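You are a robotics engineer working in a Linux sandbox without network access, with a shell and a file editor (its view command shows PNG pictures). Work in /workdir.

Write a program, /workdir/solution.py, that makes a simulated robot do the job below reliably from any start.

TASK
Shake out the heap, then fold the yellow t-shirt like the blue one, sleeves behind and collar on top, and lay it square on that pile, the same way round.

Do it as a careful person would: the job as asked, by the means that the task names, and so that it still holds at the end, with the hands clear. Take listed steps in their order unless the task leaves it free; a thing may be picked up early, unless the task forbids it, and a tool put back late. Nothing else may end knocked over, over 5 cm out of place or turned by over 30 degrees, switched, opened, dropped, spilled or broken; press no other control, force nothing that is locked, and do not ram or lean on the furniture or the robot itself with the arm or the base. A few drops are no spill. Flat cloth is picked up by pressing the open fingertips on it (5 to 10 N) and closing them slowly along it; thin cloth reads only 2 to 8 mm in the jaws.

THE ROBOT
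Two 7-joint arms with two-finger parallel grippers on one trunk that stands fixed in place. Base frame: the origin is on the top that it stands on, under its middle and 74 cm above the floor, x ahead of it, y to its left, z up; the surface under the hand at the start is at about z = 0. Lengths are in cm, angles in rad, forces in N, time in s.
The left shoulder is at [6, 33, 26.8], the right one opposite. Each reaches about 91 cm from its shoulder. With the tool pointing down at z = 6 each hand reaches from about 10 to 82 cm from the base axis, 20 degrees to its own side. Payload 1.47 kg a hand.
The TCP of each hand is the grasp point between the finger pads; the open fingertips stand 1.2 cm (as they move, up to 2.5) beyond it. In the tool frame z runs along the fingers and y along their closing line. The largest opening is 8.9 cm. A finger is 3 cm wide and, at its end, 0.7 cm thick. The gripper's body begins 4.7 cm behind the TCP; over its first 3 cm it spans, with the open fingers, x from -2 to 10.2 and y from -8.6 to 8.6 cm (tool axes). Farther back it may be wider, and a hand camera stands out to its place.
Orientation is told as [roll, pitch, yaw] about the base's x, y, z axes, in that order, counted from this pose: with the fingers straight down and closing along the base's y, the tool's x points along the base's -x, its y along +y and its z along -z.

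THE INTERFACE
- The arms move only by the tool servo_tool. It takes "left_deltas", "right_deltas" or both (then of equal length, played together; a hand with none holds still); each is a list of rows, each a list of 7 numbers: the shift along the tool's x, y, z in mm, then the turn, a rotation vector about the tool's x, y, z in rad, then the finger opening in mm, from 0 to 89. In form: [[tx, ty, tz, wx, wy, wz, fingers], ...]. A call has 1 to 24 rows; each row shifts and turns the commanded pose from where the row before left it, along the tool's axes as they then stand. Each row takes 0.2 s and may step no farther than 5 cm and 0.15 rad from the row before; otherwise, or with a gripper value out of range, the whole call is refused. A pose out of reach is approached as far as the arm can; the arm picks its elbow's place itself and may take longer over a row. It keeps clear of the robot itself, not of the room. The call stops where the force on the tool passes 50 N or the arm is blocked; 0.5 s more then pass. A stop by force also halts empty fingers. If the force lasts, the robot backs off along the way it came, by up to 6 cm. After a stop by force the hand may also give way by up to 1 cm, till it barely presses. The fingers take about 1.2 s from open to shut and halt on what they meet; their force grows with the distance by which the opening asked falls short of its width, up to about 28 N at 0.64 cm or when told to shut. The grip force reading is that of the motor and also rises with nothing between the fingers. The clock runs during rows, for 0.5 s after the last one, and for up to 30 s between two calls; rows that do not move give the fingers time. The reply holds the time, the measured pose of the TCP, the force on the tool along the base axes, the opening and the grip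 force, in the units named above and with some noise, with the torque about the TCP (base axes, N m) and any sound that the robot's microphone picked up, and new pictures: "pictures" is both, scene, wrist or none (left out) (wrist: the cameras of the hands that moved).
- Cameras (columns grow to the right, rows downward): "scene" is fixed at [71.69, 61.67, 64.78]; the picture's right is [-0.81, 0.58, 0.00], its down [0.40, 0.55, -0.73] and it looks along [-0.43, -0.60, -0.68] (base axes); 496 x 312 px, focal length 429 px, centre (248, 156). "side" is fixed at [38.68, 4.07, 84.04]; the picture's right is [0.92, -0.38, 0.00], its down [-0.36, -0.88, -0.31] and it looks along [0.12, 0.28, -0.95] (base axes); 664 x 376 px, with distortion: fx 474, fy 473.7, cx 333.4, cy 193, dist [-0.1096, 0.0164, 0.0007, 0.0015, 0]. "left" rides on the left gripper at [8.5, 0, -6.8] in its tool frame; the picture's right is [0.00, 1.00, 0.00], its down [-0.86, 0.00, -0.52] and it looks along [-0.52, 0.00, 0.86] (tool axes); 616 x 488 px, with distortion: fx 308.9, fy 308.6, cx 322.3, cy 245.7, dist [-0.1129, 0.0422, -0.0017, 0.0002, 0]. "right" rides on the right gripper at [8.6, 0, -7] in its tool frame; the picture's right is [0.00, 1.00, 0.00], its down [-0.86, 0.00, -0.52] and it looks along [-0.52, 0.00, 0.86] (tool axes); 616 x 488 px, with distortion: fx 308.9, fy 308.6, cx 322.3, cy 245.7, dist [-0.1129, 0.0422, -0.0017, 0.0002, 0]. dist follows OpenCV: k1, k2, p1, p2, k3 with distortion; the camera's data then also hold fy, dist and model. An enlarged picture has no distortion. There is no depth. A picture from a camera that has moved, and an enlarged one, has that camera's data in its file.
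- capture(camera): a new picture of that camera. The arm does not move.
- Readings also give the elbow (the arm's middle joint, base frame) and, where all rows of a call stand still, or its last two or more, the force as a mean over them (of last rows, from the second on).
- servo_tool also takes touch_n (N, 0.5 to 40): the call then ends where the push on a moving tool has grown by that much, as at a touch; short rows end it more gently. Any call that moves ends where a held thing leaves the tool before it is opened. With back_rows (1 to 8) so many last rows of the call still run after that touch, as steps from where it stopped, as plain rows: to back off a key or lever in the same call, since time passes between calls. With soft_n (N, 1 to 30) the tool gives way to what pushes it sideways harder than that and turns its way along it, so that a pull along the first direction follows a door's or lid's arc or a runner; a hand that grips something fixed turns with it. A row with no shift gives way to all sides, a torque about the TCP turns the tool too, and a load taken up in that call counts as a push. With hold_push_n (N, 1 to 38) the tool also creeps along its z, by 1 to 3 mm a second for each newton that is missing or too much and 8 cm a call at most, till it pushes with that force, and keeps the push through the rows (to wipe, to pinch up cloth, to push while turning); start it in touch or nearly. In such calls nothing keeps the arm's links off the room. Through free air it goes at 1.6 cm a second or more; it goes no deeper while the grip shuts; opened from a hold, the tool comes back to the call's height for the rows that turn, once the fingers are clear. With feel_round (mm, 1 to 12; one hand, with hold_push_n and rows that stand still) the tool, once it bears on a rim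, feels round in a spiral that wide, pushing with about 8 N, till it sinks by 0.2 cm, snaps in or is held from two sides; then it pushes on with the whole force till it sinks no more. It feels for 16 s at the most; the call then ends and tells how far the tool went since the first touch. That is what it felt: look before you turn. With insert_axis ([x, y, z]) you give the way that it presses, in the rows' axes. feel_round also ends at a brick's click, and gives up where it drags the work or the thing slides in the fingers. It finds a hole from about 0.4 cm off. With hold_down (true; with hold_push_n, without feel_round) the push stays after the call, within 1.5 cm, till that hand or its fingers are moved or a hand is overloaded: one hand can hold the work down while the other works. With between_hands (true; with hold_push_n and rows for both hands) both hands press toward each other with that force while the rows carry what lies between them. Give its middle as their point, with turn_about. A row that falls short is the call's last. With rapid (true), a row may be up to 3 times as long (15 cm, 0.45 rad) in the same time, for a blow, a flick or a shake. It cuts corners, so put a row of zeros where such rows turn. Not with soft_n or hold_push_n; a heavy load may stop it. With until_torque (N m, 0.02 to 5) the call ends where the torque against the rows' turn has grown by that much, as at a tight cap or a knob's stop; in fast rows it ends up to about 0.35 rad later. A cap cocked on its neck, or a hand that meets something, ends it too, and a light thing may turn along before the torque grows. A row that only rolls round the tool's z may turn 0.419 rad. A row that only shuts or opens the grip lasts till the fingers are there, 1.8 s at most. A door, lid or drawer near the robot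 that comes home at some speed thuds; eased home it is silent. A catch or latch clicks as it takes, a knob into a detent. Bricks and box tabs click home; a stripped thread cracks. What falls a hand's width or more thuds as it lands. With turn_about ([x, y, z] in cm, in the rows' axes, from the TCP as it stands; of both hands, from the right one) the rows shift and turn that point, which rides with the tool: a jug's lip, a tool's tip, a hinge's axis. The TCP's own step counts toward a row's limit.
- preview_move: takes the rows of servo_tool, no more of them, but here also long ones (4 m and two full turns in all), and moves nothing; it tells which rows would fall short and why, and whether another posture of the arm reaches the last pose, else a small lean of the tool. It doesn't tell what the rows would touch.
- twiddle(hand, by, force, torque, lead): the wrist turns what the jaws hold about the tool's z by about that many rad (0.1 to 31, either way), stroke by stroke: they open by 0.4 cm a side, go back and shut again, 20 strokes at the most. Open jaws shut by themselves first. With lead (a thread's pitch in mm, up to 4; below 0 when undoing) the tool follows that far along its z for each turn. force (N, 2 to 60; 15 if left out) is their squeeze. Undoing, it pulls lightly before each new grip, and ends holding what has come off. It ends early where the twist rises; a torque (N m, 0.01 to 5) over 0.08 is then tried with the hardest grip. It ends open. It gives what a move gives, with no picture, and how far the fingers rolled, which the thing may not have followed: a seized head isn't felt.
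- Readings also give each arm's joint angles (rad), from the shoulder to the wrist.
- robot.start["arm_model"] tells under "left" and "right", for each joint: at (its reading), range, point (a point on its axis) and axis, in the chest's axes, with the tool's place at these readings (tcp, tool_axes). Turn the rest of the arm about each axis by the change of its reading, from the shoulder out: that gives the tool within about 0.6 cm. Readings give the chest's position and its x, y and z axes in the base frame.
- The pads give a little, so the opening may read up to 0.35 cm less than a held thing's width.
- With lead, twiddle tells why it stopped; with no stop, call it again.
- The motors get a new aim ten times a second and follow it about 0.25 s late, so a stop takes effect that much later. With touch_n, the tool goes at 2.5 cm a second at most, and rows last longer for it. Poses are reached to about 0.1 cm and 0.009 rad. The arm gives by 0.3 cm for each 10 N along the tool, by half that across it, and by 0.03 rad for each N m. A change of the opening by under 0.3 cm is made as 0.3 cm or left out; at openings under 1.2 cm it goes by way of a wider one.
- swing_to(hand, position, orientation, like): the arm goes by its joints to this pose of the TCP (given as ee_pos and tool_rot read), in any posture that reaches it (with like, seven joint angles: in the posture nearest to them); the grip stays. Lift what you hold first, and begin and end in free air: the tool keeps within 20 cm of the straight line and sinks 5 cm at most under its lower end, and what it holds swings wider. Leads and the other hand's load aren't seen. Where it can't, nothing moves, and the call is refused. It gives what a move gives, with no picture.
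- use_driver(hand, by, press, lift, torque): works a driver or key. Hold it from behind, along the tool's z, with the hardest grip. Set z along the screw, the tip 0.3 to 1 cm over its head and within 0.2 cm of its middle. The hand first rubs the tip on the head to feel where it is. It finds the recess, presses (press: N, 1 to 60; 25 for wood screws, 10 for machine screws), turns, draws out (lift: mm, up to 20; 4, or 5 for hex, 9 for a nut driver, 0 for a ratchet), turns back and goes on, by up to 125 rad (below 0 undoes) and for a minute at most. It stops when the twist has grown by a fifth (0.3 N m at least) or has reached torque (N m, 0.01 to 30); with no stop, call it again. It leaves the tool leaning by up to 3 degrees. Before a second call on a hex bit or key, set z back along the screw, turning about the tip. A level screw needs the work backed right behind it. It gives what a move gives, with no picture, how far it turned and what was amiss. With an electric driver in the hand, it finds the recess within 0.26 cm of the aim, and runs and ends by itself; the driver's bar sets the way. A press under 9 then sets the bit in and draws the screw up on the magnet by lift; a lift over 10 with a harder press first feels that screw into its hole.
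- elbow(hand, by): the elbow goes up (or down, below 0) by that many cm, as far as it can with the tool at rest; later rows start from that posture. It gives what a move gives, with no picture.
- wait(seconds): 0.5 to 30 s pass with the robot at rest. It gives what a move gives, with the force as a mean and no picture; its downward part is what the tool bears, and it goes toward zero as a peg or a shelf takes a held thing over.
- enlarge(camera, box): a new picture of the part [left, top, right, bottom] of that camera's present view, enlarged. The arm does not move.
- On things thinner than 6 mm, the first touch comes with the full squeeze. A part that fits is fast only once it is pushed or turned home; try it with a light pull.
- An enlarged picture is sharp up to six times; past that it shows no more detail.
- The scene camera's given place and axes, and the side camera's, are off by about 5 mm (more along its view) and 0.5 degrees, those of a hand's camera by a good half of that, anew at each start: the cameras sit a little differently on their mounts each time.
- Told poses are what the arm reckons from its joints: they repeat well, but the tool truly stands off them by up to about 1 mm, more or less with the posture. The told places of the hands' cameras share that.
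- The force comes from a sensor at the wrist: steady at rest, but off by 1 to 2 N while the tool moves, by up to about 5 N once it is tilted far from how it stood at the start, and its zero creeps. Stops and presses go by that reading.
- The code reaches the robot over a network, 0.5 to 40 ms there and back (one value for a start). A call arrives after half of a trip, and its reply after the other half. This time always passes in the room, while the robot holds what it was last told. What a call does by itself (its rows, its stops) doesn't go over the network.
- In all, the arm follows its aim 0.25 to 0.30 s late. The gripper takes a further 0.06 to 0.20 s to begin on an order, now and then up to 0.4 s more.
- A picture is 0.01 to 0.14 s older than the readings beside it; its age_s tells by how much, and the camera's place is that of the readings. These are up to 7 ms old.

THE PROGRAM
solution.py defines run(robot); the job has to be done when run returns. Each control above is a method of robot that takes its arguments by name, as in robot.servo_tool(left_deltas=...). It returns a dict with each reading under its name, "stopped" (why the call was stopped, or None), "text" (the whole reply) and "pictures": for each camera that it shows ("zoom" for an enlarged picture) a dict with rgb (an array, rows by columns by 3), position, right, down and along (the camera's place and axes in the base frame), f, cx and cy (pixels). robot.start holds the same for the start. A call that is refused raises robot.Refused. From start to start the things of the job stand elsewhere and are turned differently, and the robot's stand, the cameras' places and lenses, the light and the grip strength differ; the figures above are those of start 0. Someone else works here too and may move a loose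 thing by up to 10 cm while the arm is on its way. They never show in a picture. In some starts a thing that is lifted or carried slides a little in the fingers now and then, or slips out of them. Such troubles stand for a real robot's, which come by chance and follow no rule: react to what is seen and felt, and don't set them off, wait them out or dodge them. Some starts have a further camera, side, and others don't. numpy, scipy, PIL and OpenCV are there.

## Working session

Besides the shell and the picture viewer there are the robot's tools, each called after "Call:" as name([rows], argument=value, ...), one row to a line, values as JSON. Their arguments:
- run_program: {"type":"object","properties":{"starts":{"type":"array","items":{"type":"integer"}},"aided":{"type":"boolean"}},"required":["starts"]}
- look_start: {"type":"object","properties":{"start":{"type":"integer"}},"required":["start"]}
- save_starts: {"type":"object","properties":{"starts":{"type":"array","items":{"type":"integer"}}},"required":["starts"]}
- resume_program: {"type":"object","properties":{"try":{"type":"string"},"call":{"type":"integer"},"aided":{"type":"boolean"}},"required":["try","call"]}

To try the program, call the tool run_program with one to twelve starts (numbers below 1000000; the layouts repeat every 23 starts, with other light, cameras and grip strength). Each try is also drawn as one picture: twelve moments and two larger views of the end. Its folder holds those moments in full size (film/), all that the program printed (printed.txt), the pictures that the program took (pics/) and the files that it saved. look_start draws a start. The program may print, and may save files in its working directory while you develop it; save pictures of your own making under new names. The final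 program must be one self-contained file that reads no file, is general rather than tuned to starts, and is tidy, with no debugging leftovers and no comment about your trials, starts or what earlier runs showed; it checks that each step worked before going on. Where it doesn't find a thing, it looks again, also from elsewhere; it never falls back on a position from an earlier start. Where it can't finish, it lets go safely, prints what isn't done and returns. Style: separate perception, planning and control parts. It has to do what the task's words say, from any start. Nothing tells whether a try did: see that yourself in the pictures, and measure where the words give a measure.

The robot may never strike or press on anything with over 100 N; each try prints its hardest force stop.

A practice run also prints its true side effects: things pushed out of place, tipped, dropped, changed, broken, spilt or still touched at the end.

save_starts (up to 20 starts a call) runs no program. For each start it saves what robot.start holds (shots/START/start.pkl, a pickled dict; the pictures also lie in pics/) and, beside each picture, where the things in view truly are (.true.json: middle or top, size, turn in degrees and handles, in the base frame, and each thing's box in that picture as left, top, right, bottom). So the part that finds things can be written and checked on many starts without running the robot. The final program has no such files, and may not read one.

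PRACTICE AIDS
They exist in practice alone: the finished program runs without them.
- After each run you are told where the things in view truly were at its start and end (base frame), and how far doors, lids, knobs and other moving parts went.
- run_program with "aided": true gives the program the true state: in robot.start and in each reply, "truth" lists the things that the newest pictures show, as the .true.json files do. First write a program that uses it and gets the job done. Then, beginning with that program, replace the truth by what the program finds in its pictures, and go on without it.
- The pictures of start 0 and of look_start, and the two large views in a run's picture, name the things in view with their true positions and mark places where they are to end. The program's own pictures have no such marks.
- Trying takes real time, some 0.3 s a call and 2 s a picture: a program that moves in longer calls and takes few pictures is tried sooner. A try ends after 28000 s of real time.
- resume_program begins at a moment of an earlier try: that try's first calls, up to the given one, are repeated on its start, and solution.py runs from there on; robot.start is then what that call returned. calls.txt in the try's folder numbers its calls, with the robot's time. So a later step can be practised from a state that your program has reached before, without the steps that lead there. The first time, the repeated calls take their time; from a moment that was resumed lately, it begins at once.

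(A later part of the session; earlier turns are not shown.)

```bash
cd /workdir; cat src/50_skills.py
```

```text
class Skills:
    """Looking, pinching, shaking and laying, with one hand or with both."""

    def __init__(self, robot):
        self.hands = Hands(robot)
        self.room = Room({h: self.hands.arm[h].shoulder for h in HANDS}, wall=68.0)
        self.facing = {h: 0.0 for h in HANDS}

    def poses(self, tips, lean=None, grip=SHUT, slack=2.5):
        """A leg that brings the fingertips of some hands to points."""
        leg = {h: self.room.pose(h, tip, self.facing[h], (lean or {}).get(h, (0.0, 0.0)), grip) for h, tip in tips.items()}
        if max(pose.strain for pose in leg.values()) > slack:
            raise Trouble("a place is out of reach")
        return leg

    def rest(self, hand):
        return self.room.pose(hand, (31, side_of(hand) * 38, 27), 0.0, grip=OPEN)

    def clearing(self, hands):
        """Legs that take empty hands up from the cloth and out to their own sides."""
        low = [h for h in hands if self.hands.tip(h)[2] < 16]
        up = {h: Pose(at(self.hands.pose(h).p, max(11.0, self.hands.pose(h).p[2]))) for h in low}
        aside = {h: self.room.pose(h, (35, side_of(h) * 20, 20), 0.0, grip=OPEN) for h in low}
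        return [up, aside] if low else []

    def view(self, hand, eye, target, height):
        """A map of the table from a hand's camera, the other hand out of the way unless it holds something."""
        free = [h for h in HANDS if not self.hands.holds(h)]
        leg = {h: viewing_pose(eye, at(target, 0.0)) if h == hand else self.rest(h) for h in free}
        self.hands.move(*self.clearing(free), leg)
        for h in free:
            self.hands.raise_elbow(h)
            if h != hand and abs(self.hands.reading[h + "_joint angles"][2]) > 1.2:
                self.hands.swing(h, leg[h])
        return TopView(self.hands.picture(hand), height, self.hands.pose(hand))

    def pinch(self, grasps):
        """Takes the cloth over its edges: the inner fingers press and stay, the outer ones close on them."""
        hands = self.hands
        for hand, grasp in grasps.items():
            self.facing[hand] = grasp.facing
        down = {h: grasp.pose(self.room, h) for h, grasp in grasps.items()}
        if max(pose.strain for pose in down.values()) > 1.0:
            raise Trouble("the cloth is out of reach")

        def above(by):
            return {h: replace(pose, p=pose.p + UP * by) for h, pose in down.items()}

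        idle = [h for h in HANDS if h not in grasps and not hands.holds(h)]
        near = {h: self.room.pose(h, (min(pose.p[0], 44), pose.p[1] + side_of(h) * 7, 21), grasps[h].facing, grip=pose.grip)
                for h, pose in down.items() if np.linalg.norm(hands.pose(h).p - pose.p) > 20}
        hands.move(*([{**near, **{h: self.rest(h) for h in idle}}] if near else []),
                   above(8.0), {**above(1.2), "step": 3.0}, {**above(0.0), "step": 0.6})
        here = {h: hands.pose(h) for h in grasps}
        hands.play({h: [Pose(here[h].p + at(grasp.inward, 0) * grasp.opening / 20 * shut, here[h].axes,
                             grasp.opening * (1 - shut)) for shut in (0, 0, 0.25, 0.5, 0.75, 1, 1)]
                    for h, grasp in grasps.items()}, hold_push_n=7.0)
        weak = [h for h in grasps if hands.reading[h + "_grasp_force"] < 14]
        if weak:
            hands.play({h: [replace(hands.pose(h), grip=grip) for grip in (3.2, SHUT, SHUT)] for h in weak})
        if any(hands.width(h) < grasp.least for h, grasp in grasps.items()):
            self.release({h: -grasp.inward for h, grasp in grasps.items()})
            raise Missed("the fingers did not take the cloth")

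    def check_hold(self, holding):
        if not all(self.hands.holds(h) for h in holding):
            raise Trouble("a hand holds no cloth")

    def shake(self, holding, offsets):
        here = {h: self.hands.pose(h) for h in holding}
        self.hands.play({h: [replace(pose, p=pose.p + offset) for offset in np.array(offsets, float)]
                         for h, pose in here.items()}, rapid=True)
        self.check_hold(holding)

    def stretch(self, longest):
        """Draws the hands apart till the cloth between them is taut; returns its span."""
        left, right = (self.hands.tip(h) for h in HANDS)
        more = longest - np.linalg.norm(left - right)
        if more > 1:
            self.hands.move({h: Pose(self.hands.pose(h).p + unit(left - right) * side_of(h) * more / 2) for h in HANDS},
                            step=0.5, touch_n=2.5)
        self.check_hold(HANDS)
        return np.linalg.norm(self.hands.tip("left") - self.hands.tip("right"))

    def release(self, outwards, way=3.5, rise=1.0):
        """Opens and strokes outwards just over the cloth, which lays down the edge that was held."""
        hands = self.hands
        tips, lean = {h: hands.tip(h) for h in outwards}, {h: hands.pose(h).lean for h in outwards}

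        def leg(ahead, height, grip):
            return self.poses({h: tip + at(outwards[h] * ahead, height - 1.5 * abs(hands.pose(h).axes[2, 0]))
                               for h, tip in tips.items()}, lean, grip, slack=np.inf)

        hands.play({h: [replace(hands.pose(h), grip=10 * hands.width(h) + 12)] for h in outwards})
        hands.move({**leg(0.5, 0.6 * rise, 26.0), "step": 1.2}, {**leg(way, rise, 26.0), "step": 1.2}, leg(way, rise + 6, 34.0))
```

```bash
cd /workdir; cat src/60_job.py
```

```text
class Job(Skills):
    """The steps of the task; each looks first, acts on what it saw and leaves both hands empty."""

    def __init__(self, robot):
        super().__init__(robot)
        self.pile = self.pile_top = self.centre = self.ends = None
        self.shaken = False

    # ---- finding things

    def survey(self):
        """Finds the wall and the pile, and from them the free part of the table."""
        hands = self.hands
        hands.move({h: Pose((min(p[0], 36.0), side_of(h) * max(side_of(h) * p[1], 22.0), 30.0))
                    for h in HANDS for p in [hands.pose(h).p]})
        hands.swing("right", viewing_pose((36, -30, 44), (33, -38, 0)))
        hands.swing("left", viewing_pose((42, 22, 42), (50, 22, 0)))
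        wall = find_wall(TopView(hands.picture("left"), 0.0, hands.pose("left")))
        self.room.wall = wall or self.room.wall
        self.find_pile()
        self.centre = np.array([min(self.room.wall, 72.0) - 34.5, np.clip(self.pile.centre[1] + 43.0, 0.0, 8.0)])

    def find_pile(self):
        """Measures the top shirt of the pile from two places."""
        for hand, y in (("right", -38), ("right", -52), ("right", -10), ("left", 20), ("left", 40)):
            first = find_pile(self.view(hand, (36, y + 8, 44), (33, y), 3.0))
            if first is None:
                continue
            x, y = first.centre
            hand = "right" if y < 0 else "left"
            second = find_pile(self.view(hand, (x + 4, y, 38), (x - 1, y), 3.0))
            if second is None or second.cut_off:
                continue
            baseline = np.linalg.norm(np.subtract(first.view.picture["position"], second.view.picture["position"])[:2])
            if first.cut_off or baseline < 12:
                first = find_pile(self.view(hand, (x + 8, y - side_of(hand) * 16, 40), (x, y), 3.0))
            if first is None:
                continue
            self.pile_top = float(np.clip(height_between(first, second), 1.0, 12.0)) + 0.9
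            self.pile = folded_box(find_pile(TopView(second.view.picture, self.pile_top - 0.5, second.view.gripper)))
            return
        raise Trouble("the blue shirt was not found")

    def look(self, near=None, eye=54.0, height=0.5, hand="left"):
        """The whole outline of the yellow shirt; where it is not in full view, from other places too."""
        places = [self.centre if near is None else near] + [self.centre + (x, y) for x in (14, -5) for y in (24, -24)]
        for x, y in places:
            for _ in range(3):
                ahead = min(x + 3, 42.0 if eye > 40 else 56.0)
                shape = find_shirt(self.view(hand, (ahead, y, eye), (x - 0.2 * eye, y), height))
                if shape is None:
                    break
                if not shape.cut_off:
                    return shape
                x, y = (shape.outline.min(axis=0) + shape.outline.max(axis=0)) / 2
            eye = 54.0
        raise Trouble("the yellow shirt was not found")

    # ---- shaking out

    @property
    def shirt_length(self):
        return 2 * self.pile.length + 1.0

    @property
    def shirt_width(self):
        return 0.75 * self.shirt_length

    ROUNDS = 12

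    def flatten(self):
        """Shakes the shirt out till it lies flat on its face, collar towards the robot."""
        near, fresh, by_hem = self.centre + (16, 22), True, 0
        for _ in range(self.ROUNDS):
            shape = self.look(near, *((38.0, 1.0) if near is not None else ()))
            body = find_body(shape, self.shirt_width)
            size = self.shirt_length * self.shirt_width
            hem_free = body is not None and body.misfit < 3.0 and shape.area > 0.62 * size
            flat = hem_free and body.length > 0.93 * self.shirt_length and shape.area > 0.85 * size
            ends, self.ends, near = self.ends, None, None
            try:
                if flat and self.shaken and shape.printed < 15 and body.rise[0] < -0.95:
                    if by_hem > 2 or min(reach_of_sleeve(shape, body, side)[0] for side in (1, -1)) > 1.5:
                        return shape, body
                if flat and shape.printed >= 15 and body.rise[0] < -0.7:
                    self.turn_round(shape, body)
                elif flat or hem_free and by_hem < 2:
                    self.spread_by_hem(shape, body)
                    by_hem += 1
                elif ends is not None:
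                    by_hem = 0
                    self.spread_by_apex(shape, ends)
                elif fresh:
                    near = self.spread_by_tips(shape, farthest_tips(shape))
                    fresh = near is not None
                else:
                    by_hem = 0
                    self.spread_by_tail(shape, tip_towards(shape, np.linalg.norm(shape.outline - shape.centre, axis=1)))
            except Trouble:
                self.let_go()
        raise Trouble("the shirt does not lie flat")

    def pair(self, left, right):
        """Settles two grasps that are to be lifted side by side; returns them and their strain."""
        by, y = squaring_turn(left.spot, right.spot), self.centre[1]
        chosen = {h: aim_freely(self.room, h, grasp, [((x, y + side_of(h) * 18, z), by) for x, z in ((15, 35), (55, 1))], rival.spot)
                  for h, grasp, rival in (("left", left, right), ("right", right, left))}
        return {h: grasp for h, (grasp, _) in chosen.items()}, max(strain for _, strain in chosen.values())

    def spread_by_tips(self, shape, tips):
        """Spreads the shirt between two tips, or, if they are out of reach, draws it in and tells where to."""
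        grasps, strain = self.pair(*(tip_grasp(shape, tip) for tip in tips))
        if strain > 0.5:
            return self.draw_in(shape, tips)
        self.pinch(grasps)
        self.spread(0.8 * self.shirt_length, 1.25 * self.shirt_length)
        return None

    def draw_in(self, shape, tips):
        """Drags the shirt by its leading tip to where both hands reach it."""
        way = self.centre + (8, 6) - shape.centre
        for tip in sorted(tips, key=lambda p: -p @ way):
            hand = "left" if tip[1] > self.centre[1] - 5 else "right"
            grasp, strain = aim_freely(self.room, hand, tip_grasp(shape, tip), [(at(tip + way, 1), 0.0)])
            if strain <= 0.5:
                break
        self.pinch({hand: grasp})
        self.hands.move(self.poses({hand: at(grasp.spot + 0.1 * way, 3.0)}), self.poses({hand: at(grasp.spot + way, 3.0)}),
                        self.poses({hand: at(grasp.spot + 1.05 * way, 0.6)}), step=2.5)
        self.release({hand: -grasp.inward})
        return shape.centre + way

    def spread_by_apex(self, shape, ends):
        """Goes on from a shirt that was spread between two ends and does not show its hem."""
        depths = np.abs((shape.outline - ends[0]) @ left_of(unit(ends[1] - ends[0])))
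        apex = tip_towards(shape, depths)
        if depths.max() > 0.55 * self.shirt_length and np.linalg.norm(ends[1] - ends[0]) > 0.95 * self.shirt_length:
            far = tip_towards(shape, np.linalg.norm(shape.outline - apex, axis=1))
            self.spread_by_tips(shape, sorted((apex, far), key=lambda p: -p[1]))
        else:
            self.spread_by_tail(shape, apex)

    def spread_by_tail(self, shape, tip):
        """Dangles the shirt from one tip and spreads it between that and the end that hangs lowest."""
        options = [(*aim_freely(self.room, h, tip_grasp(shape, tip), [(at(self.centre + (0, side_of(h) * 24), 1), 0.0)]), h)
                   for h in HANDS]
        grasp, _, hand = min(options, key=lambda o: o[1] - 0.01 * side_of(o[2]) * (tip[1] - self.centre[1]))
        self.pinch({hand: grasp})
        self.trail(hand)
        helper, held = other(hand), self.hands.tip(hand)[:2]
        x, y = self.centre + (0, side_of(helper) * 12)
        shape = find_shirt(self.view(helper, (x + 3, y, 42), (x - 3, y), 0.8))
        if shape is None:
            raise Trouble("the shirt's end was not found")
        tail = tip_towards(shape, np.linalg.norm(shape.outline - held, axis=1))
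        self.pinch({helper: aim_freely(self.room, helper, tip_grasp(shape, tail))[0]})
        self.spread(0.8 * self.shirt_length, 1.25 * self.shirt_length)

    def trail(self, hand):
        """Shakes the shirt from one hand and draws it out across the table."""
        side, (x, y), hang = side_of(hand), self.centre, 1.25 * self.shirt_length
        start, lean = self.hands.tip(hand), {hand: (0.35, -side * 0.75)}
        up = self.poses({hand: at(start + 0.1 * (at(self.centre, 0) - start), max(start[2], 14.0))})
        self.facing[hand] = -side * 1.0
        self.hands.move({**up, other(hand): self.rest(other(hand))}, self.poses({hand: (x, y + side * 4, 34)}),
                        self.poses({hand: (x, y - side * 10, hang + 1)}, lean))
        self.shake([hand], [(0, 0, 5), (0, 0, 5), (0, 0, -5), (0, 0, -5)] * 3 + [(0, 0, 0)] * 2)
        self.facing[hand] = -side * math.pi / 2
        self.hands.move(self.poses({hand: (x, y - side * 22, hang - 4)}, lean), self.poses({hand: (x + 2, y + side * 4, 18)}),
                        self.poses({hand: (x + 3, y + side * 24, 2)}))
        self.check_hold([hand])

    def hem_grasps(self, shape, body, swapped=False):
        grasps = [edge_grasp(shape, body.point(5.0, side * (body.width / 2 - 2.3)), -body.rise) for side in (1, -1)]
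        grasps.sort(key=lambda grasp: grasp.edge[0] if swapped else -grasp.edge[1])
        return dict(zip(HANDS, grasps))

    def spread_by_hem(self, shape, body, swapped=False):
        grasps = self.hem_grasps(shape, body, swapped)
        by = squaring_turn(grasps["left"].spot, grasps["right"].spot)
        for hand, grasp in grasps.items():
            later = [((x, self.centre[1] + side_of(hand) * 14, z), by) for x, z in ((12, 42), (56, 1))]
            aim(self.room, hand, grasp, later, grasps[other(hand)].spot)
        self.pinch(grasps)
        self.spread(self.shirt_length - 2.0, body.width - 2.0)

    def turn_round(self, shape, body):
        """Drags the hem a quarter turn round, and spreads the shirt with the hands on the other corners."""
        grasps = self.hem_grasps(shape, body)
        span = np.linalg.norm(grasps["left"].spot - grasps["right"].spot) - 1.0
        first, pivot = heading(-body.rise), self.centre + (1, 10)

        def tips(angle, radius, z):
            outward = towards(angle)
            return {h: at(pivot + outward * radius + left_of(outward) * side_of(h) * span / 2, z) for h in HANDS}

        for hand, grasp in grasps.items():
            aim(self.room, hand, grasp, [(tips(-math.pi / 2, 20, 1)[hand], -math.pi / 2 - first)], grasps[other(hand)].spot)
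        self.pinch(grasps)
        legs = [self.poses({h: at(grasp.spot, 5.0) for h, grasp in grasps.items()})]
        for angle, radius, z in ((-0.5, 15, 8), (-1.0, 12, 8), (-math.pi / 2, 10, 6), (-math.pi / 2, 20, 0.6)):
            self.facing = {h: grasp.facing + angle - first for h, grasp in grasps.items()}
            legs.append(self.poses(tips(angle, radius, z)))
        self.hands.move(*legs)
        self.release({h: towards(-math.pi / 2) for h in HANDS})
        turned = Body(pivot + (0, -22), towards(math.pi / 2), body.width, body.length, 0.0)
        self.spread_by_hem(self.look(), turned, swapped=True)

    def spread(self, hang, widest):
        """Lifts what both hands hold, shakes it out between them and draws it flat on to the table."""
        hands, (x, y) = self.hands, self.centre
        tips = {h: hands.tip(h) for h in HANDS}
        middle = (tips["left"] + tips["right"]) / 2
        span = np.linalg.norm((tips["left"] - tips["right"])[:2]) - 0.6

        def both(ahead, z):
            return self.poses({h: (ahead, y + side_of(h) * span / 2, z) for h in HANDS})

        up = self.poses({h: at(0.98 * tip + 0.02 * middle + 0.1 * (at(self.centre, 0) - middle), 10.0) for h, tip in tips.items()})
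        by = squaring_turn(tips["left"], tips["right"])
        self.facing = {h: facing + by for h, facing in self.facing.items()}
        hands.move(up, both(0.3 * middle[0] + 0.7 * x, 20.0), both(x - 7, hang + 2))
        for _ in range(2):
            span = self.stretch(widest) - 0.5
            self.shake(HANDS, [(5, 0, 3), (5, 0, 3), (-5, 0, -2), (-5, 0, -2)] * 2 + [(0, 0, 0)] * 2)
            if span > 0.8 * widest:
                break
        self.shaken = True
        end = x + self.shirt_length / 2 - 2.0
        start = max(12.0, end - hang - 8.0)
        hands.move(both(start, hang + 2), *(both(start + way, z + 0.7) for way, z in laying_path(hang, end - start)))
        self.check_hold(HANDS)
        self.ends = [hands.tip(h)[:2] for h in HANDS]
        self.release({h: towards(0.0) for h in HANDS}, 4.5, 0.2)

    def let_go(self):
        """Sets down whatever the hands still hold and opens them."""
        hands = self.hands
        holding = [h for h in HANDS if hands.holds(h)]
        empty = [h for h in HANDS if h not in holding]
        if empty:
            hands.play({h: [replace(hands.pose(h), grip=40.0)] for h in empty})
        if len(holding) == 1 and hands.tip(holding[0])[2] > 12:
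            hands.move(*self.clearing(empty), {h: self.rest(h) for h in empty})
            self.trail(holding[0])
        elif holding:
            hands.move(self.poses({h: at(hands.tip(h), min(hands.tip(h)[2], 4.0)) for h in holding}))
        if holding:
            hands.play({h: [replace(hands.pose(h), grip=40.0)] for h in holding})

    # ---- folding

    def insist(self, step, *arguments):
        """Repeats a step whose pinch missed, each time a little deeper into the cloth."""
        for deeper in (0.0, 0.7):
            try:
                return step(*arguments, deeper)
            except Missed:
                continue
        return step(*arguments, 1.4)

    def flat_body(self, shape, body):
        """Finds the body again in a new outline, its axis through the middle of the neck."""
        for _ in range(2):
            found, skew = body_along(shape, body.rise, body.width)
            if found is None or found.misfit > 8:
                raise Trouble("the shirt no longer lies flat")
            body = replace(found, rise=unit(found.rise + left_of(found.rise) * np.clip(skew, -0.1, 0.1)))
        return replace(body, rise=unit(neck_of(shape, body) - body.hem))

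    def sleeve_grasp(self, shape, body, side, deeper):
        reach, up = reach_of_sleeve(shape, body, side)
        up = np.clip(up, 0.6 * body.length, 0.76 * body.length)
        return edge_grasp(shape, body.point(up), left_of(body.rise) * side, depth=np.clip(reach - 0.5, 1.8, 2.4) + deeper)

    def draw_sleeves_out(self, shape, body, deeper):
        """Pulls both sleeves apart, which takes the pleats out of the shoulders."""
        if deeper:
            shape = self.look()
        sides = {"left": -1, "right": 1}
        grasps = {h: self.sleeve_grasp(shape, body, side, deeper) for h, side in sides.items()}
        for hand, grasp in grasps.items():
            aim(self.room, hand, grasp)
        self.pinch(grasps)
        self.hands.move(self.poses({h: at(body.point(0.73 * body.length, body.local(grasp.spot)[1]), 3.0)
                                    for h, grasp in grasps.items()}), step=1.5)
        self.stretch(1.2 * self.shirt_length)
        outwards = {h: left_of(body.rise) * side for h, side in sides.items()}
        self.hands.move(self.poses({h: at(self.hands.tip(h)[:2] - 0.4 * outwards[h], 0.7) for h in HANDS}), step=1.5)
        self.release(outwards, 3.5, 0.4)

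    def fold_over(self, grasps, ends, landings):
        """Pinches edges of the cloth and lays them over to the far side of a fold."""
        self.pinch(grasps)
        paths = {h: folding_path(grasp.spot, ends[h], landings[h]) for h, grasp in grasps.items()}
        lean = {h: grasp.lean for h, grasp in grasps.items()}
        self.hands.move(*(self.poses(dict(zip(paths, points)), lean) for points in zip(*paths.values())), step=3.0)
        self.check_hold(grasps)
        self.release({h: unit(ends[h] - grasp.spot) for h, grasp in grasps.items()})

    def fold_side(self, body, side, deeper):
        """Folds one side of the body, with its sleeve, on to the back; returns the body as it lay before."""
        shape = self.look()
        if side > 0:
            body = self.flat_body(shape, body)
        else:
            rest = self.flat_body(shape, replace(body, width=(body.width + self.pile.width) / 2))
            hem = rest.point(0.0, side * (rest.width - body.width) / 2)
            body = replace(body, hem=hem, rise=unit(neck_of(shape, replace(body, hem=hem)) - hem))
        outward, line = left_of(body.rise) * side, self.pile.width / 2 + 0.2
        near = "left" if outward[1] > 0 else "right"
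        grasps = {near: self.sleeve_grasp(shape, body, side, deeper),
                  other(near): edge_grasp(shape, body.point(2.6), outward, depth=2.0 + deeper)}
        ends = {h: grasp.spot - 2 * outward * (side * body.local(grasp.spot)[1] - line) for h, grasp in grasps.items()}
        for hand, grasp in grasps.items():
            aim(self.room, hand, grasp, [(at(ends[hand], 1), 0.0)], grasps[other(hand)].spot)
        self.fold_over(grasps, ends, {near: 1.5 if side > 0 else 2.1, other(near): 1.5})
        return body

    @staticmethod
    def corner_lines(shape, box, along):
        """For each hand, a point just inside its side of a folded shirt whose axis points away from the robot."""
        lengthwise, across = box.local(shape.points).T
        band = across[np.abs(lengthwise - along) < 1.0]
        if not len(band):
            raise Trouble("the shirt has lost its shape")
        return {"left": box.point(along, band.max() - 2.1), "right": box.point(along, band.min() + 2.1)}

    def fold_in_half(self, rise, deeper):
        """Lays the shoulders over on to the hem."""
        shape = self.look(height=1.0)
        strip = fit_box(shape, -rise)
        grasps, ends = {}, {}
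        for hand, point in self.corner_lines(shape, strip, 4.5 - strip.length / 2).items():
            grasp = edge_grasp(shape, point, -strip.axis, depth=2.8 + deeper, thickness=0.5)
            slant = heading(strip.axis) - side_of(hand) * 0.2
            grasps[hand] = replace(grasp, inward=towards(slant), facing=slant + side_of(hand) * math.pi / 2,
                                   lean=-left_of(strip.axis) * side_of(hand) * 0.1)
            along, across = strip.local(grasps[hand].spot)
            ends[hand] = strip.point(strip.length / 2 - grasp.depth, across)
        self.fold_over(grasps, ends, dict.fromkeys(HANDS, 2.3))

    def fold(self, shape, body):
        self.insist(self.draw_sleeves_out, shape, self.flat_body(shape, body))
        for side in (1, -1):
            body = self.insist(self.fold_side, body, side)
        self.insist(self.fold_in_half, body.rise)
        return body

    # ---- stacking

    DEPTH, TILT = 3.2, 0.3

    def stack(self, near, deeper):
        """Carries the folded shirt by the corners at its collar and draws it flat on to the pile."""
        shape = self.look(near, 36.0, 1.5)
        packet, pile = fit_box(shape, towards(0.0)), self.pile
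        far = "left" if pile.centre[1] < 0 else "right"
        facing = heading(packet.axis) - side_of(far) * math.pi / 2
        leaning = {far: 0.35, other(far): -0.1}
        grasps = {h: edge_grasp(shape, point, packet.axis, depth=self.DEPTH + deeper, gap=1.8, thickness=0.9, least=0.45,
                                facing=facing, lean=towards(facing) * leaning[h])
                  for h, point in self.corner_lines(shape, packet, packet.length / 2 - 4.5).items()}
        spots = {h: packet.local(grasp.spot) for h, grasp in grasps.items()}
        hang = np.mean([spot[0] for spot in spots.values()]) + packet.length / 2

        def over(box, back, z, tilt=0.0):
            self.facing = dict.fromkeys(HANDS, heading(box.axis) - side_of(far) * math.pi / 2)
            lean = {h: towards(self.facing[h]) * leaning[h] - box.axis * tilt for h in HANDS}
            return self.poses({h: at(box.point(along - back, across), z) for h, (along, across) in spots.items()}, lean)

        self.pinch(grasps)
        clear = self.pile_top + hang + 4.0
        self.hands.move(over(packet, 0.08 * hang, 0.3 * hang), over(packet, 0.6 * hang, hang), over(packet, 0.8 * hang, clear),
                        over(pile, 0.3 * hang, clear, self.TILT), over(pile, hang + 1.0, clear, self.TILT), step=3.0)
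        self.check_hold(HANDS)
        self.hands.move(*(over(pile, hang + 1.0 - way, self.pile_top + 1.3 + z, self.TILT)
                          for way, z in laying_path(hang, hang + 1.0)), step=2.0)
        self.check_hold(HANDS)
        self.release(dict.fromkeys(HANDS, pile.axis), 3.5, 1.2)
```

```bash
cd /workdir; cat dev/dbg.py dev/dbg2.py dev/e7.py; cat mk.sh; ls runs/012_start0 runs/012_start0/film
```

```text
# ---- development only
import re as _re, time as _time, pickle as _pickle, os as _os, traceback as _tb
_T0 = _time.time()
_LOG = open("log.txt", "a", buffering=1)
def log(*a):
    print(*[np.round(x, 2).tolist() if isinstance(x, (np.ndarray, float)) else x for x in a], file=_LOG)
_call = Hands.call
Hands.n = 0
Hands.truth = None
def _logged(s, control, **a):
    try:
        rep = _call(s, control, **a)
    except Exception as e:
        log("REFUSED", control, e); raise
    s.n += 1
    if rep.get("truth"):
        for t in rep["truth"]:
            if t["name"].startswith("yellow"): s.truth = t
    l = s.reading
    f = lambda v, n=1: ",".join("%.*f" % (n, x) for x in v)
    if control in ("capture", "enlarge"):
        t = s.truth
        log("#%d pic %s" % (s.n, a.get("camera")), *([t["own_corners"], t["neck"], t["lies_open"]] if t else []))
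    else:
        opts = {k: v for k, v in a.items() if not k.endswith("deltas") and k not in ("like", "orientation", "position")}
        n = len(a.get("left_deltas") or a.get("right_deltas") or [])
        hs = [h for h in HANDS if h + "_deltas" in a or a.get("hand") == h or control == "wait"]
        log("#%d %s %d %s t=%.1f w=%.0f" % (s.n, control[:5], n, opts or "", l["t"], _time.time() - _T0), " | ".join("%s p %s F %s w %.2f g %.0f q %s" % (h[0], f(l[h + "_ee_pos"]), f(l[h + "_contact_force"]), l[h + "_width"], l[h + "_grasp_force"], f(l[h + "_joint angles"])) for h in hs), ("STOP " + rep["stopped"][:110]) if rep.get("stopped") else "")
        for line in rep["text"].splitlines():
            if not _re.match(r"(t|chest \w+|stopped|(left|right)_(ee_pos|tool_rot|contact_force|torque|width|grasp_force|joint angles|elbow)):", line): log("     !", line[:300])
    return rep
Hands.call = _logged
START = int(_os.getcwd().split("start")[-1].split("_")[0]) if "start" in _os.getcwd() else -1
_views = [0]
def dump(tag, view, shape=None, marks=(), lines=(), truth=None):
    im = np.clip(view.rgb, 0, 255).astype(np.uint8)[..., ::-1].copy()
    im[~view.seen] //= 3
    if shape is not None:
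        cv2.polylines(im, [to_cells(shape.outline).round().astype(np.int32)], True, (255, 0, 255), 1)
    for l in lines: cv2.polylines(im, [to_cells(np.array(l)[:, :2]).round().astype(np.int32)], True, (255, 255, 0), 1)
    for m in marks: cv2.circle(im, tuple(int(v) for v in to_cells(np.array(m[:2]))), 5, (0, 0, 255), 2)
    if truth:
        for k, m in zip("HHSSN", truth["own_corners"] + [truth["neck"]]):
            cv2.putText(im, k, tuple(int(v) for v in to_cells(np.array(m[:2])) + (-5, 5)), 0, 0.5, (255, 0, 0), 2)
    _views[0] += 1
    cv2.imwrite("v%02d_%s.png" % (_views[0], tag), im)
    _pickle.dump((dict(view.picture), view.gripper and (view.gripper.p, view.gripper.axes, view.gripper.grip), truth), open("v%02d_%s.pkl" % (_views[0], tag), "wb"))
def resumed(robot):
    if "arm_model" not in robot.start:
        robot.start["arm_model"] = _pickle.load(open("/workdir/shots/%d/start.pkl" % (START % 23), "rb"))["arm_model"]
    H = Hands(robot)
    for h in HANDS: H.grip[h] = min(89.0, H.width(h) * 10) if H.width(h) > 1.6 else 0.0
    for t in robot.start.get("truth") or []:
        if t["name"].startswith("yellow"): H.truth = t
    return H
def _wrap(name):
    f = getattr(Job, name)
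    def g(s, *a, **k):
        log("==", name, *[x for x in a if isinstance(x, (int, float, str))])
        try: r = f(s, *a, **k)
        except Trouble as e:
            log("== trouble in", name, e); raise
        return r
    setattr(Job, name, g)
for _n in [n for n in vars(Job) if callable(getattr(Job, n)) and not n.startswith("_") and n not in ("pair", "hem_grasps", "look", "corner_lines", "flat_body", "sleeve_grasp", "insist", "fold_over", "flatten", "fold", "survey")]: _wrap(_n)
_look = Job.look
def _looked(s, *a, **k):
    shape = _look(s, *a, **k)
    b = find_body(shape, s.shirt_width)
    log("== look", _views[0] + 1, "top", (s.hands.truth or {}).get("top_z"), "area", shape.area, "print", shape.printed, *(("w", b.width, "l", b.length, "m", b.misfit, "rise", b.rise, "hem", b.hem) if b else ()))
    dump("look", shape.view, shape, truth=s.hands.truth)
    return shape
Job.look = _looked
_pinch = Skills.pinch
def _pinched(s, grasps):
    for h, g in grasps.items(): log("== pinch", h, g.edge, g.inward, "facing", float(g.facing))
    return _pinch(s, grasps)
Skills.pinch = _pinched
def side_view(J, at_xy, z, tag):
    H = J.hands
    hand = "right" if at_xy[1] < -20 else "left"
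    eye = (at_xy[0] + 4, at_xy[1] + 27, z + 13)
    axes = tool_axes(np.array([0, -0.25, -1.0]), np.array([0, 1.0, 0]))
    H.move({hand: Pose(np.array(eye) - axes @ CAMERA_ON_TOOL + (0, 0, 8), axes, OPEN)}, {hand: Pose(np.array(eye) - axes @ CAMERA_ON_TOOL, axes, OPEN)})
    cv2.imwrite(tag + ".png", H.picture(hand)["rgb"][..., ::-1])

def final(J, tag):
    shape = J.look(J.pile.centre, 38.0, J.pile_top + 1.5, "right")
    packet = fit_box(shape, J.pile.axis)
    t = J.hands.truth or {}
    log("final", tag, J.pile.local(packet.centre), wrap(heading(packet.axis) - heading(J.pile.axis)), packet.length, packet.width, packet.overhang(shape.outline), J.pile.overhang(shape.outline), t.get("centre"), t.get("top_z"))
    return packet

def run(robot):
    J = Job(robot)
    V = START % 12
    J.DEPTH = (3.2, 4.2, 3.2)[V % 3]
    J.TILT = (0.3, 0.3, 0.0)[V % 3]
    J.ROUNDS = 5
    try:
        J.survey()
        log("pile", J.pile.centre, J.pile.axis, J.pile.length, J.pile.width, J.pile_top, "wall", J.room.wall, J.centre)
        body = J.fold(*J.flatten())
        J.insist(J.stack, body.point(10))
        packet = final(J, "laid")
        if V % 2 == 0:
            J.facing["right"] = heading(packet.axis)
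            for along in (-8, -2.5, 3, 8):
                for across in (-3.8, 3.8):
                    p = packet.point(along, across)
                    J.hands.move(J.poses({"right": at(p, J.pile_top + 6)}, grip=55.0), J.poses({"right": at(p, J.pile_top + 0.9)}, grip=55.0), step=3.0)
                    J.hands.move(J.poses({"right": at(p, J.pile_top + 6)}, grip=55.0))
            final(J, "patted")
    except Trouble as e:
        log("TROUBLE", e)
cd /workdir; cat src/*.py dev/dbg.py $@ > solution.py; python3 -m py_compile solution.py; date
runs/012_start0:
calls.txt
film
film.png
log.txt
pics
printed.txt
solution.py
v01_look.pkl
v01_look.png
v02_look.pkl
v02_look.png
v03_look.pkl
v03_look.png
v04_look.pkl
v04_look.png
v05_look.pkl
v05_look.png
v06_look.pkl
v06_look.png
v07_look.pkl
v07_look.png
v08_look.pkl
v08_look.png

runs/012_start0/film:
00_0s.png
01_13s.png
02_35s.png
03_46s.png
04_63s.png
05_80s.png
06_102s.png
07_116s.png
08_140s.png
09_160s.png
10_193s.png
11_214s.png
```

View /workdir/runs/012_start0/film.png

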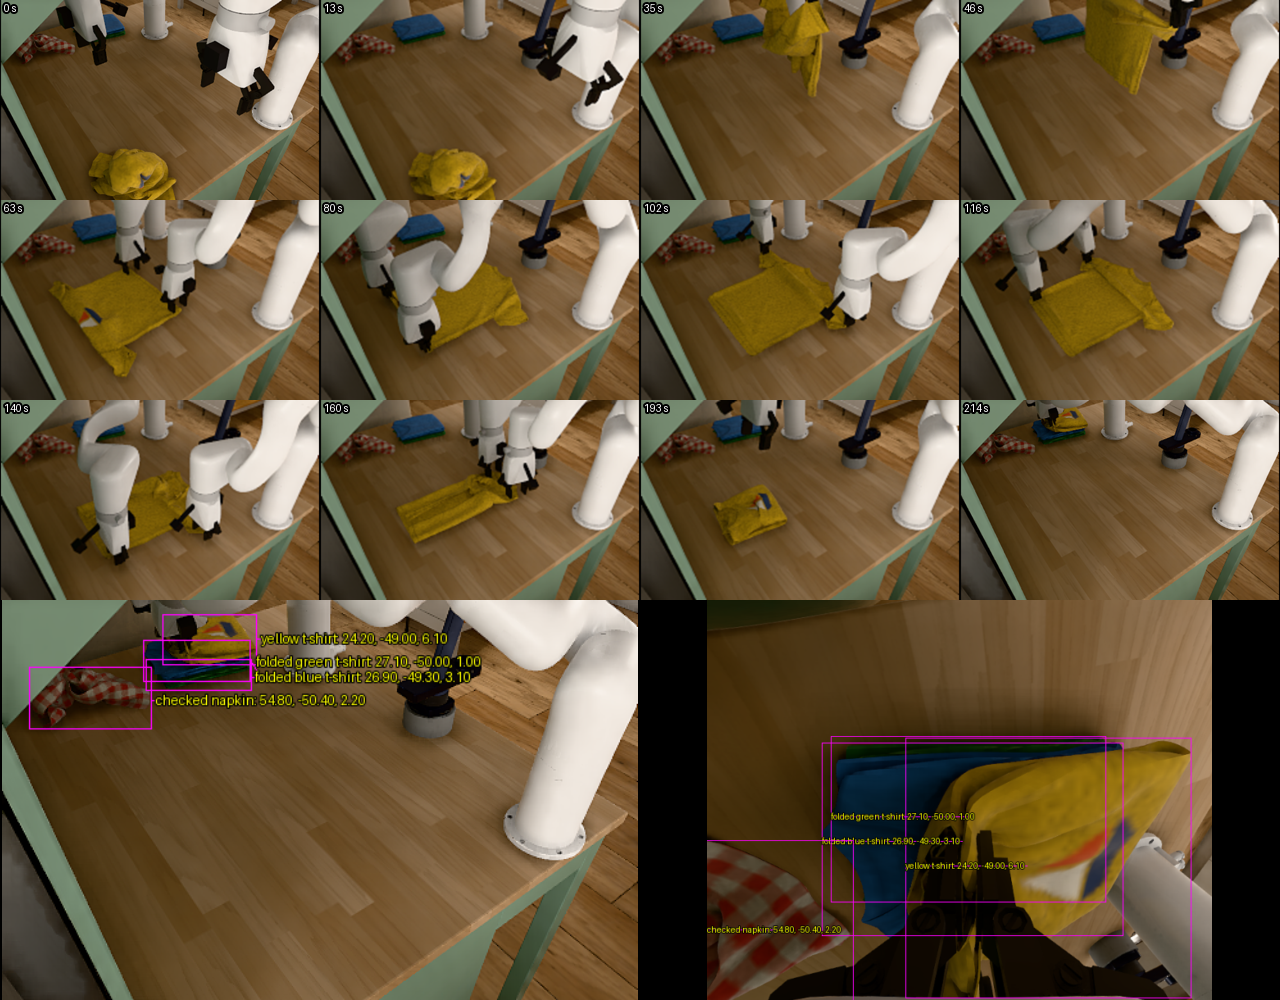

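```bash
cd /workdir; grep -v '^     !' runs/012_start0/log.txt | tail -22 | cut -c1-330; cat runs/012_start0/printed.txt | tail; tail -5 runs/012_start0/calls.txt | cut -c1-300; cat shots/0/pics/*scene*.true.json | head -80
```

```text
#69 pic left [[56.2, 5.2, 0.9], [55.1, 0.1, 0.8], [49.1, 5.8, 3.2], [48.0, 6.3, 0.9]] [54.9, 1.3, 0.9] 0.24
== look 7 top 4.6 area 327.4 print 32.32 w 18.44 l 17.63 m 6.14 rise [0.04, 1.0] hem [46.75, -6.03]
== pinch left [56.61, 8.81] [-1.0, 0.02] facing -1.59
== pinch right [55.8, -3.8] [-1.0, 0.02] facing -1.59
#70 servo 23  t=181.5 w=1479 l p 56.0,9.4,3.6 F -0.2,0.1,-0.1 w 5.00 g 0 q 0.7,0.5,-0.4,2.0,0.9,0.7,-1.9 | r p 55.2,-4.1,3.4 F -0.4,-0.7,2.5 w 4.96 g 0 q -1.8,-1.0,2.1,1.8,1.1,1.1,1.4 
#71 servo 7 {'hold_push_n': 7.0} t=184.1 w=1556 l p 53.8,9.3,3.3 F 0.5,1.1,7.0 w 0.56 g 19 q 0.7,0.5,-0.4,2.1,0.9,0.7,-1.9 | r p 53.0,-4.0,3.5 F 1.9,-0.1,6.9 w 0.44 g 28 q -1.7,-0.9,2.0,1.9,1.1,1.0,1.4 
#72 servo 1  t=186.2 w=1614 l p 53.9,9.4,3.4 F 0.4,0.3,1.3 w 1.72 g 0 q 0.7,0.5,-0.4,2.1,0.9,0.7,-1.9 | r p 53.2,-4.0,3.6 F 0.7,-0.3,1.9 w 1.60 g 0 q -1.7,-0.9,2.0,1.9,1.1,1.0,1.4 
#73 servo 6  t=188.8 w=1655 l p 56.9,9.2,9.8 F -0.3,0.1,-0.4 w 3.43 g 0 q 0.7,0.4,-0.4,1.9,0.7,0.8,-1.8 | r p 56.1,-4.0,9.8 F -0.1,-0.1,-0.2 w 3.40 g 0 q -1.7,-0.9,2.0,1.7,1.0,1.2,1.5 
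== trouble in stack the fingers did not take the cloth
== stack 0.7
#74 servo 19  t=193.2 w=1662 l p 43.2,2.5,27.0 F -0.3,-0.1,-0.6 w 8.87 g 0 q 0.9,-0.1,-0.1,2.1,-0.2,1.0,0.9 | r p 30.8,-37.9,28.1 F -0.4,-0.2,-0.5 w 8.84 g 0 q -0.6,-0.9,0.3,2.5,0.2,1.4,-0.5 
#75 pic left [[57.6, 5.0, 1.1], [56.3, 0.1, 0.9], [50.3, 5.5, 3.2], [49.2, 6.1, 0.9]] [57.4, 1.4, 0.5] 0.24
== look 8 top 4.6 area 327.32 print 32.84 w 18.63 l 17.54 m 6.28 rise [0.05, 1.0] hem [47.77, -6.21]
== pinch left [57.82, 8.31] [-1.0, 0.05] facing -1.63
== pinch right [56.42, -4.35] [-1.0, 0.05] facing -1.63
#76 servo 24  t=198.9 w=1691 l p 57.0,9.1,3.5 F 0.3,-0.1,0.0 w 5.68 g 0 q 0.7,0.6,-0.4,1.9,0.8,0.7,-1.9 | r p 55.5,-4.6,3.1 F -1.6,-0.3,3.5 w 5.71 g 2 q -1.7,-1.0,2.0,1.8,1.2,1.1,1.4 
#77 servo 7 {'hold_push_n': 7.0} t=201.5 w=1779 l p 54.3,9.1,3.3 F 0.3,1.3,6.1 w 0.59 g 17 q 0.7,0.5,-0.4,2.0,0.9,0.7,-1.9 | r p 52.9,-4.5,3.4 F 0.5,-1.1,7.5 w 0.65 g 16 q -1.6,-1.0,1.9,1.9,1.2,1.1,1.4 
#78 servo 24  t=207.7 w=1921 l p 32.0,-30.1,25.6 F 0.0,-0.4,-0.7 w 0.53 g 28 q 1.2,0.5,-0.1,1.5,0.6,0.9,-1.0 | r p 30.1,-44.3,25.4 F -0.2,0.5,-0.3 w 0.53 g 28 q -1.1,-0.6,0.5,2.4,0.2,1.5,1.0 
#79 servo 8  t=210.7 w=1981 l p 18.1,-40.5,25.8 F -0.1,0.0,-0.5 w 0.53 g 28 q 1.3,0.8,-0.1,1.0,0.5,1.1,-0.6 | r p 15.7,-54.2,25.7 F -0.1,-0.1,-0.8 w 0.53 g 28 q -1.3,-0.6,0.3,2.5,-0.0,1.6,0.6 
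#80 servo 13  t=213.8 w=2059 l p 31.8,-42.2,10.6 F -0.8,-0.3,0.0 w 0.53 g 28 q 1.2,1.1,-0.1,0.8,0.6,0.9,-0.8 | r p 29.8,-56.0,10.2 F 0.0,0.7,-0.2 w 0.53 g 28 q -1.2,-0.0,0.5,2.4,-0.1,1.0,1.1 STOP stopped in row 13 (right hand): the force on the tool passed its limit at 50 N (the readings are from after th
== trouble in stack stopped in row 13 (right hand): the force on the tool passed its limit at 50 N (the readings are from after the stop); the commanded pose is now the measured one
TROUBLE stopped in row 13 (right hand): the force on the tool passed its limit at 50 N (the readings are from after the stop); the commanded pose is now the measured one
76 198.9 s servo_tool
77 201.5 s servo_tool
78 207.7 s servo_tool
79 210.7 s servo_tool
80 213.8 s servo_tool
{"time_s": 0.0, "things": [{"name": "yellow t-shirt", "centre": [55.0, 26.9, 3.2], "corners": [[57.9, 14.4, 0.8], [64.2, 21.0, 0.2], [49.6, 37.8, 0.3], [45.9, 33.4, 0.4]], "top_z": 11.1, "own_corners": [[47.2, 27.6, 0.1], [54.4, 27.3, 0.1], [58.4, 16.3, 0.1], [50.8, 35.3, 0.1]], "lies_open": 0.2, "neck": [63.0, 23.3, 0.5], "box": [137, 232, 273, 312]}]}
```

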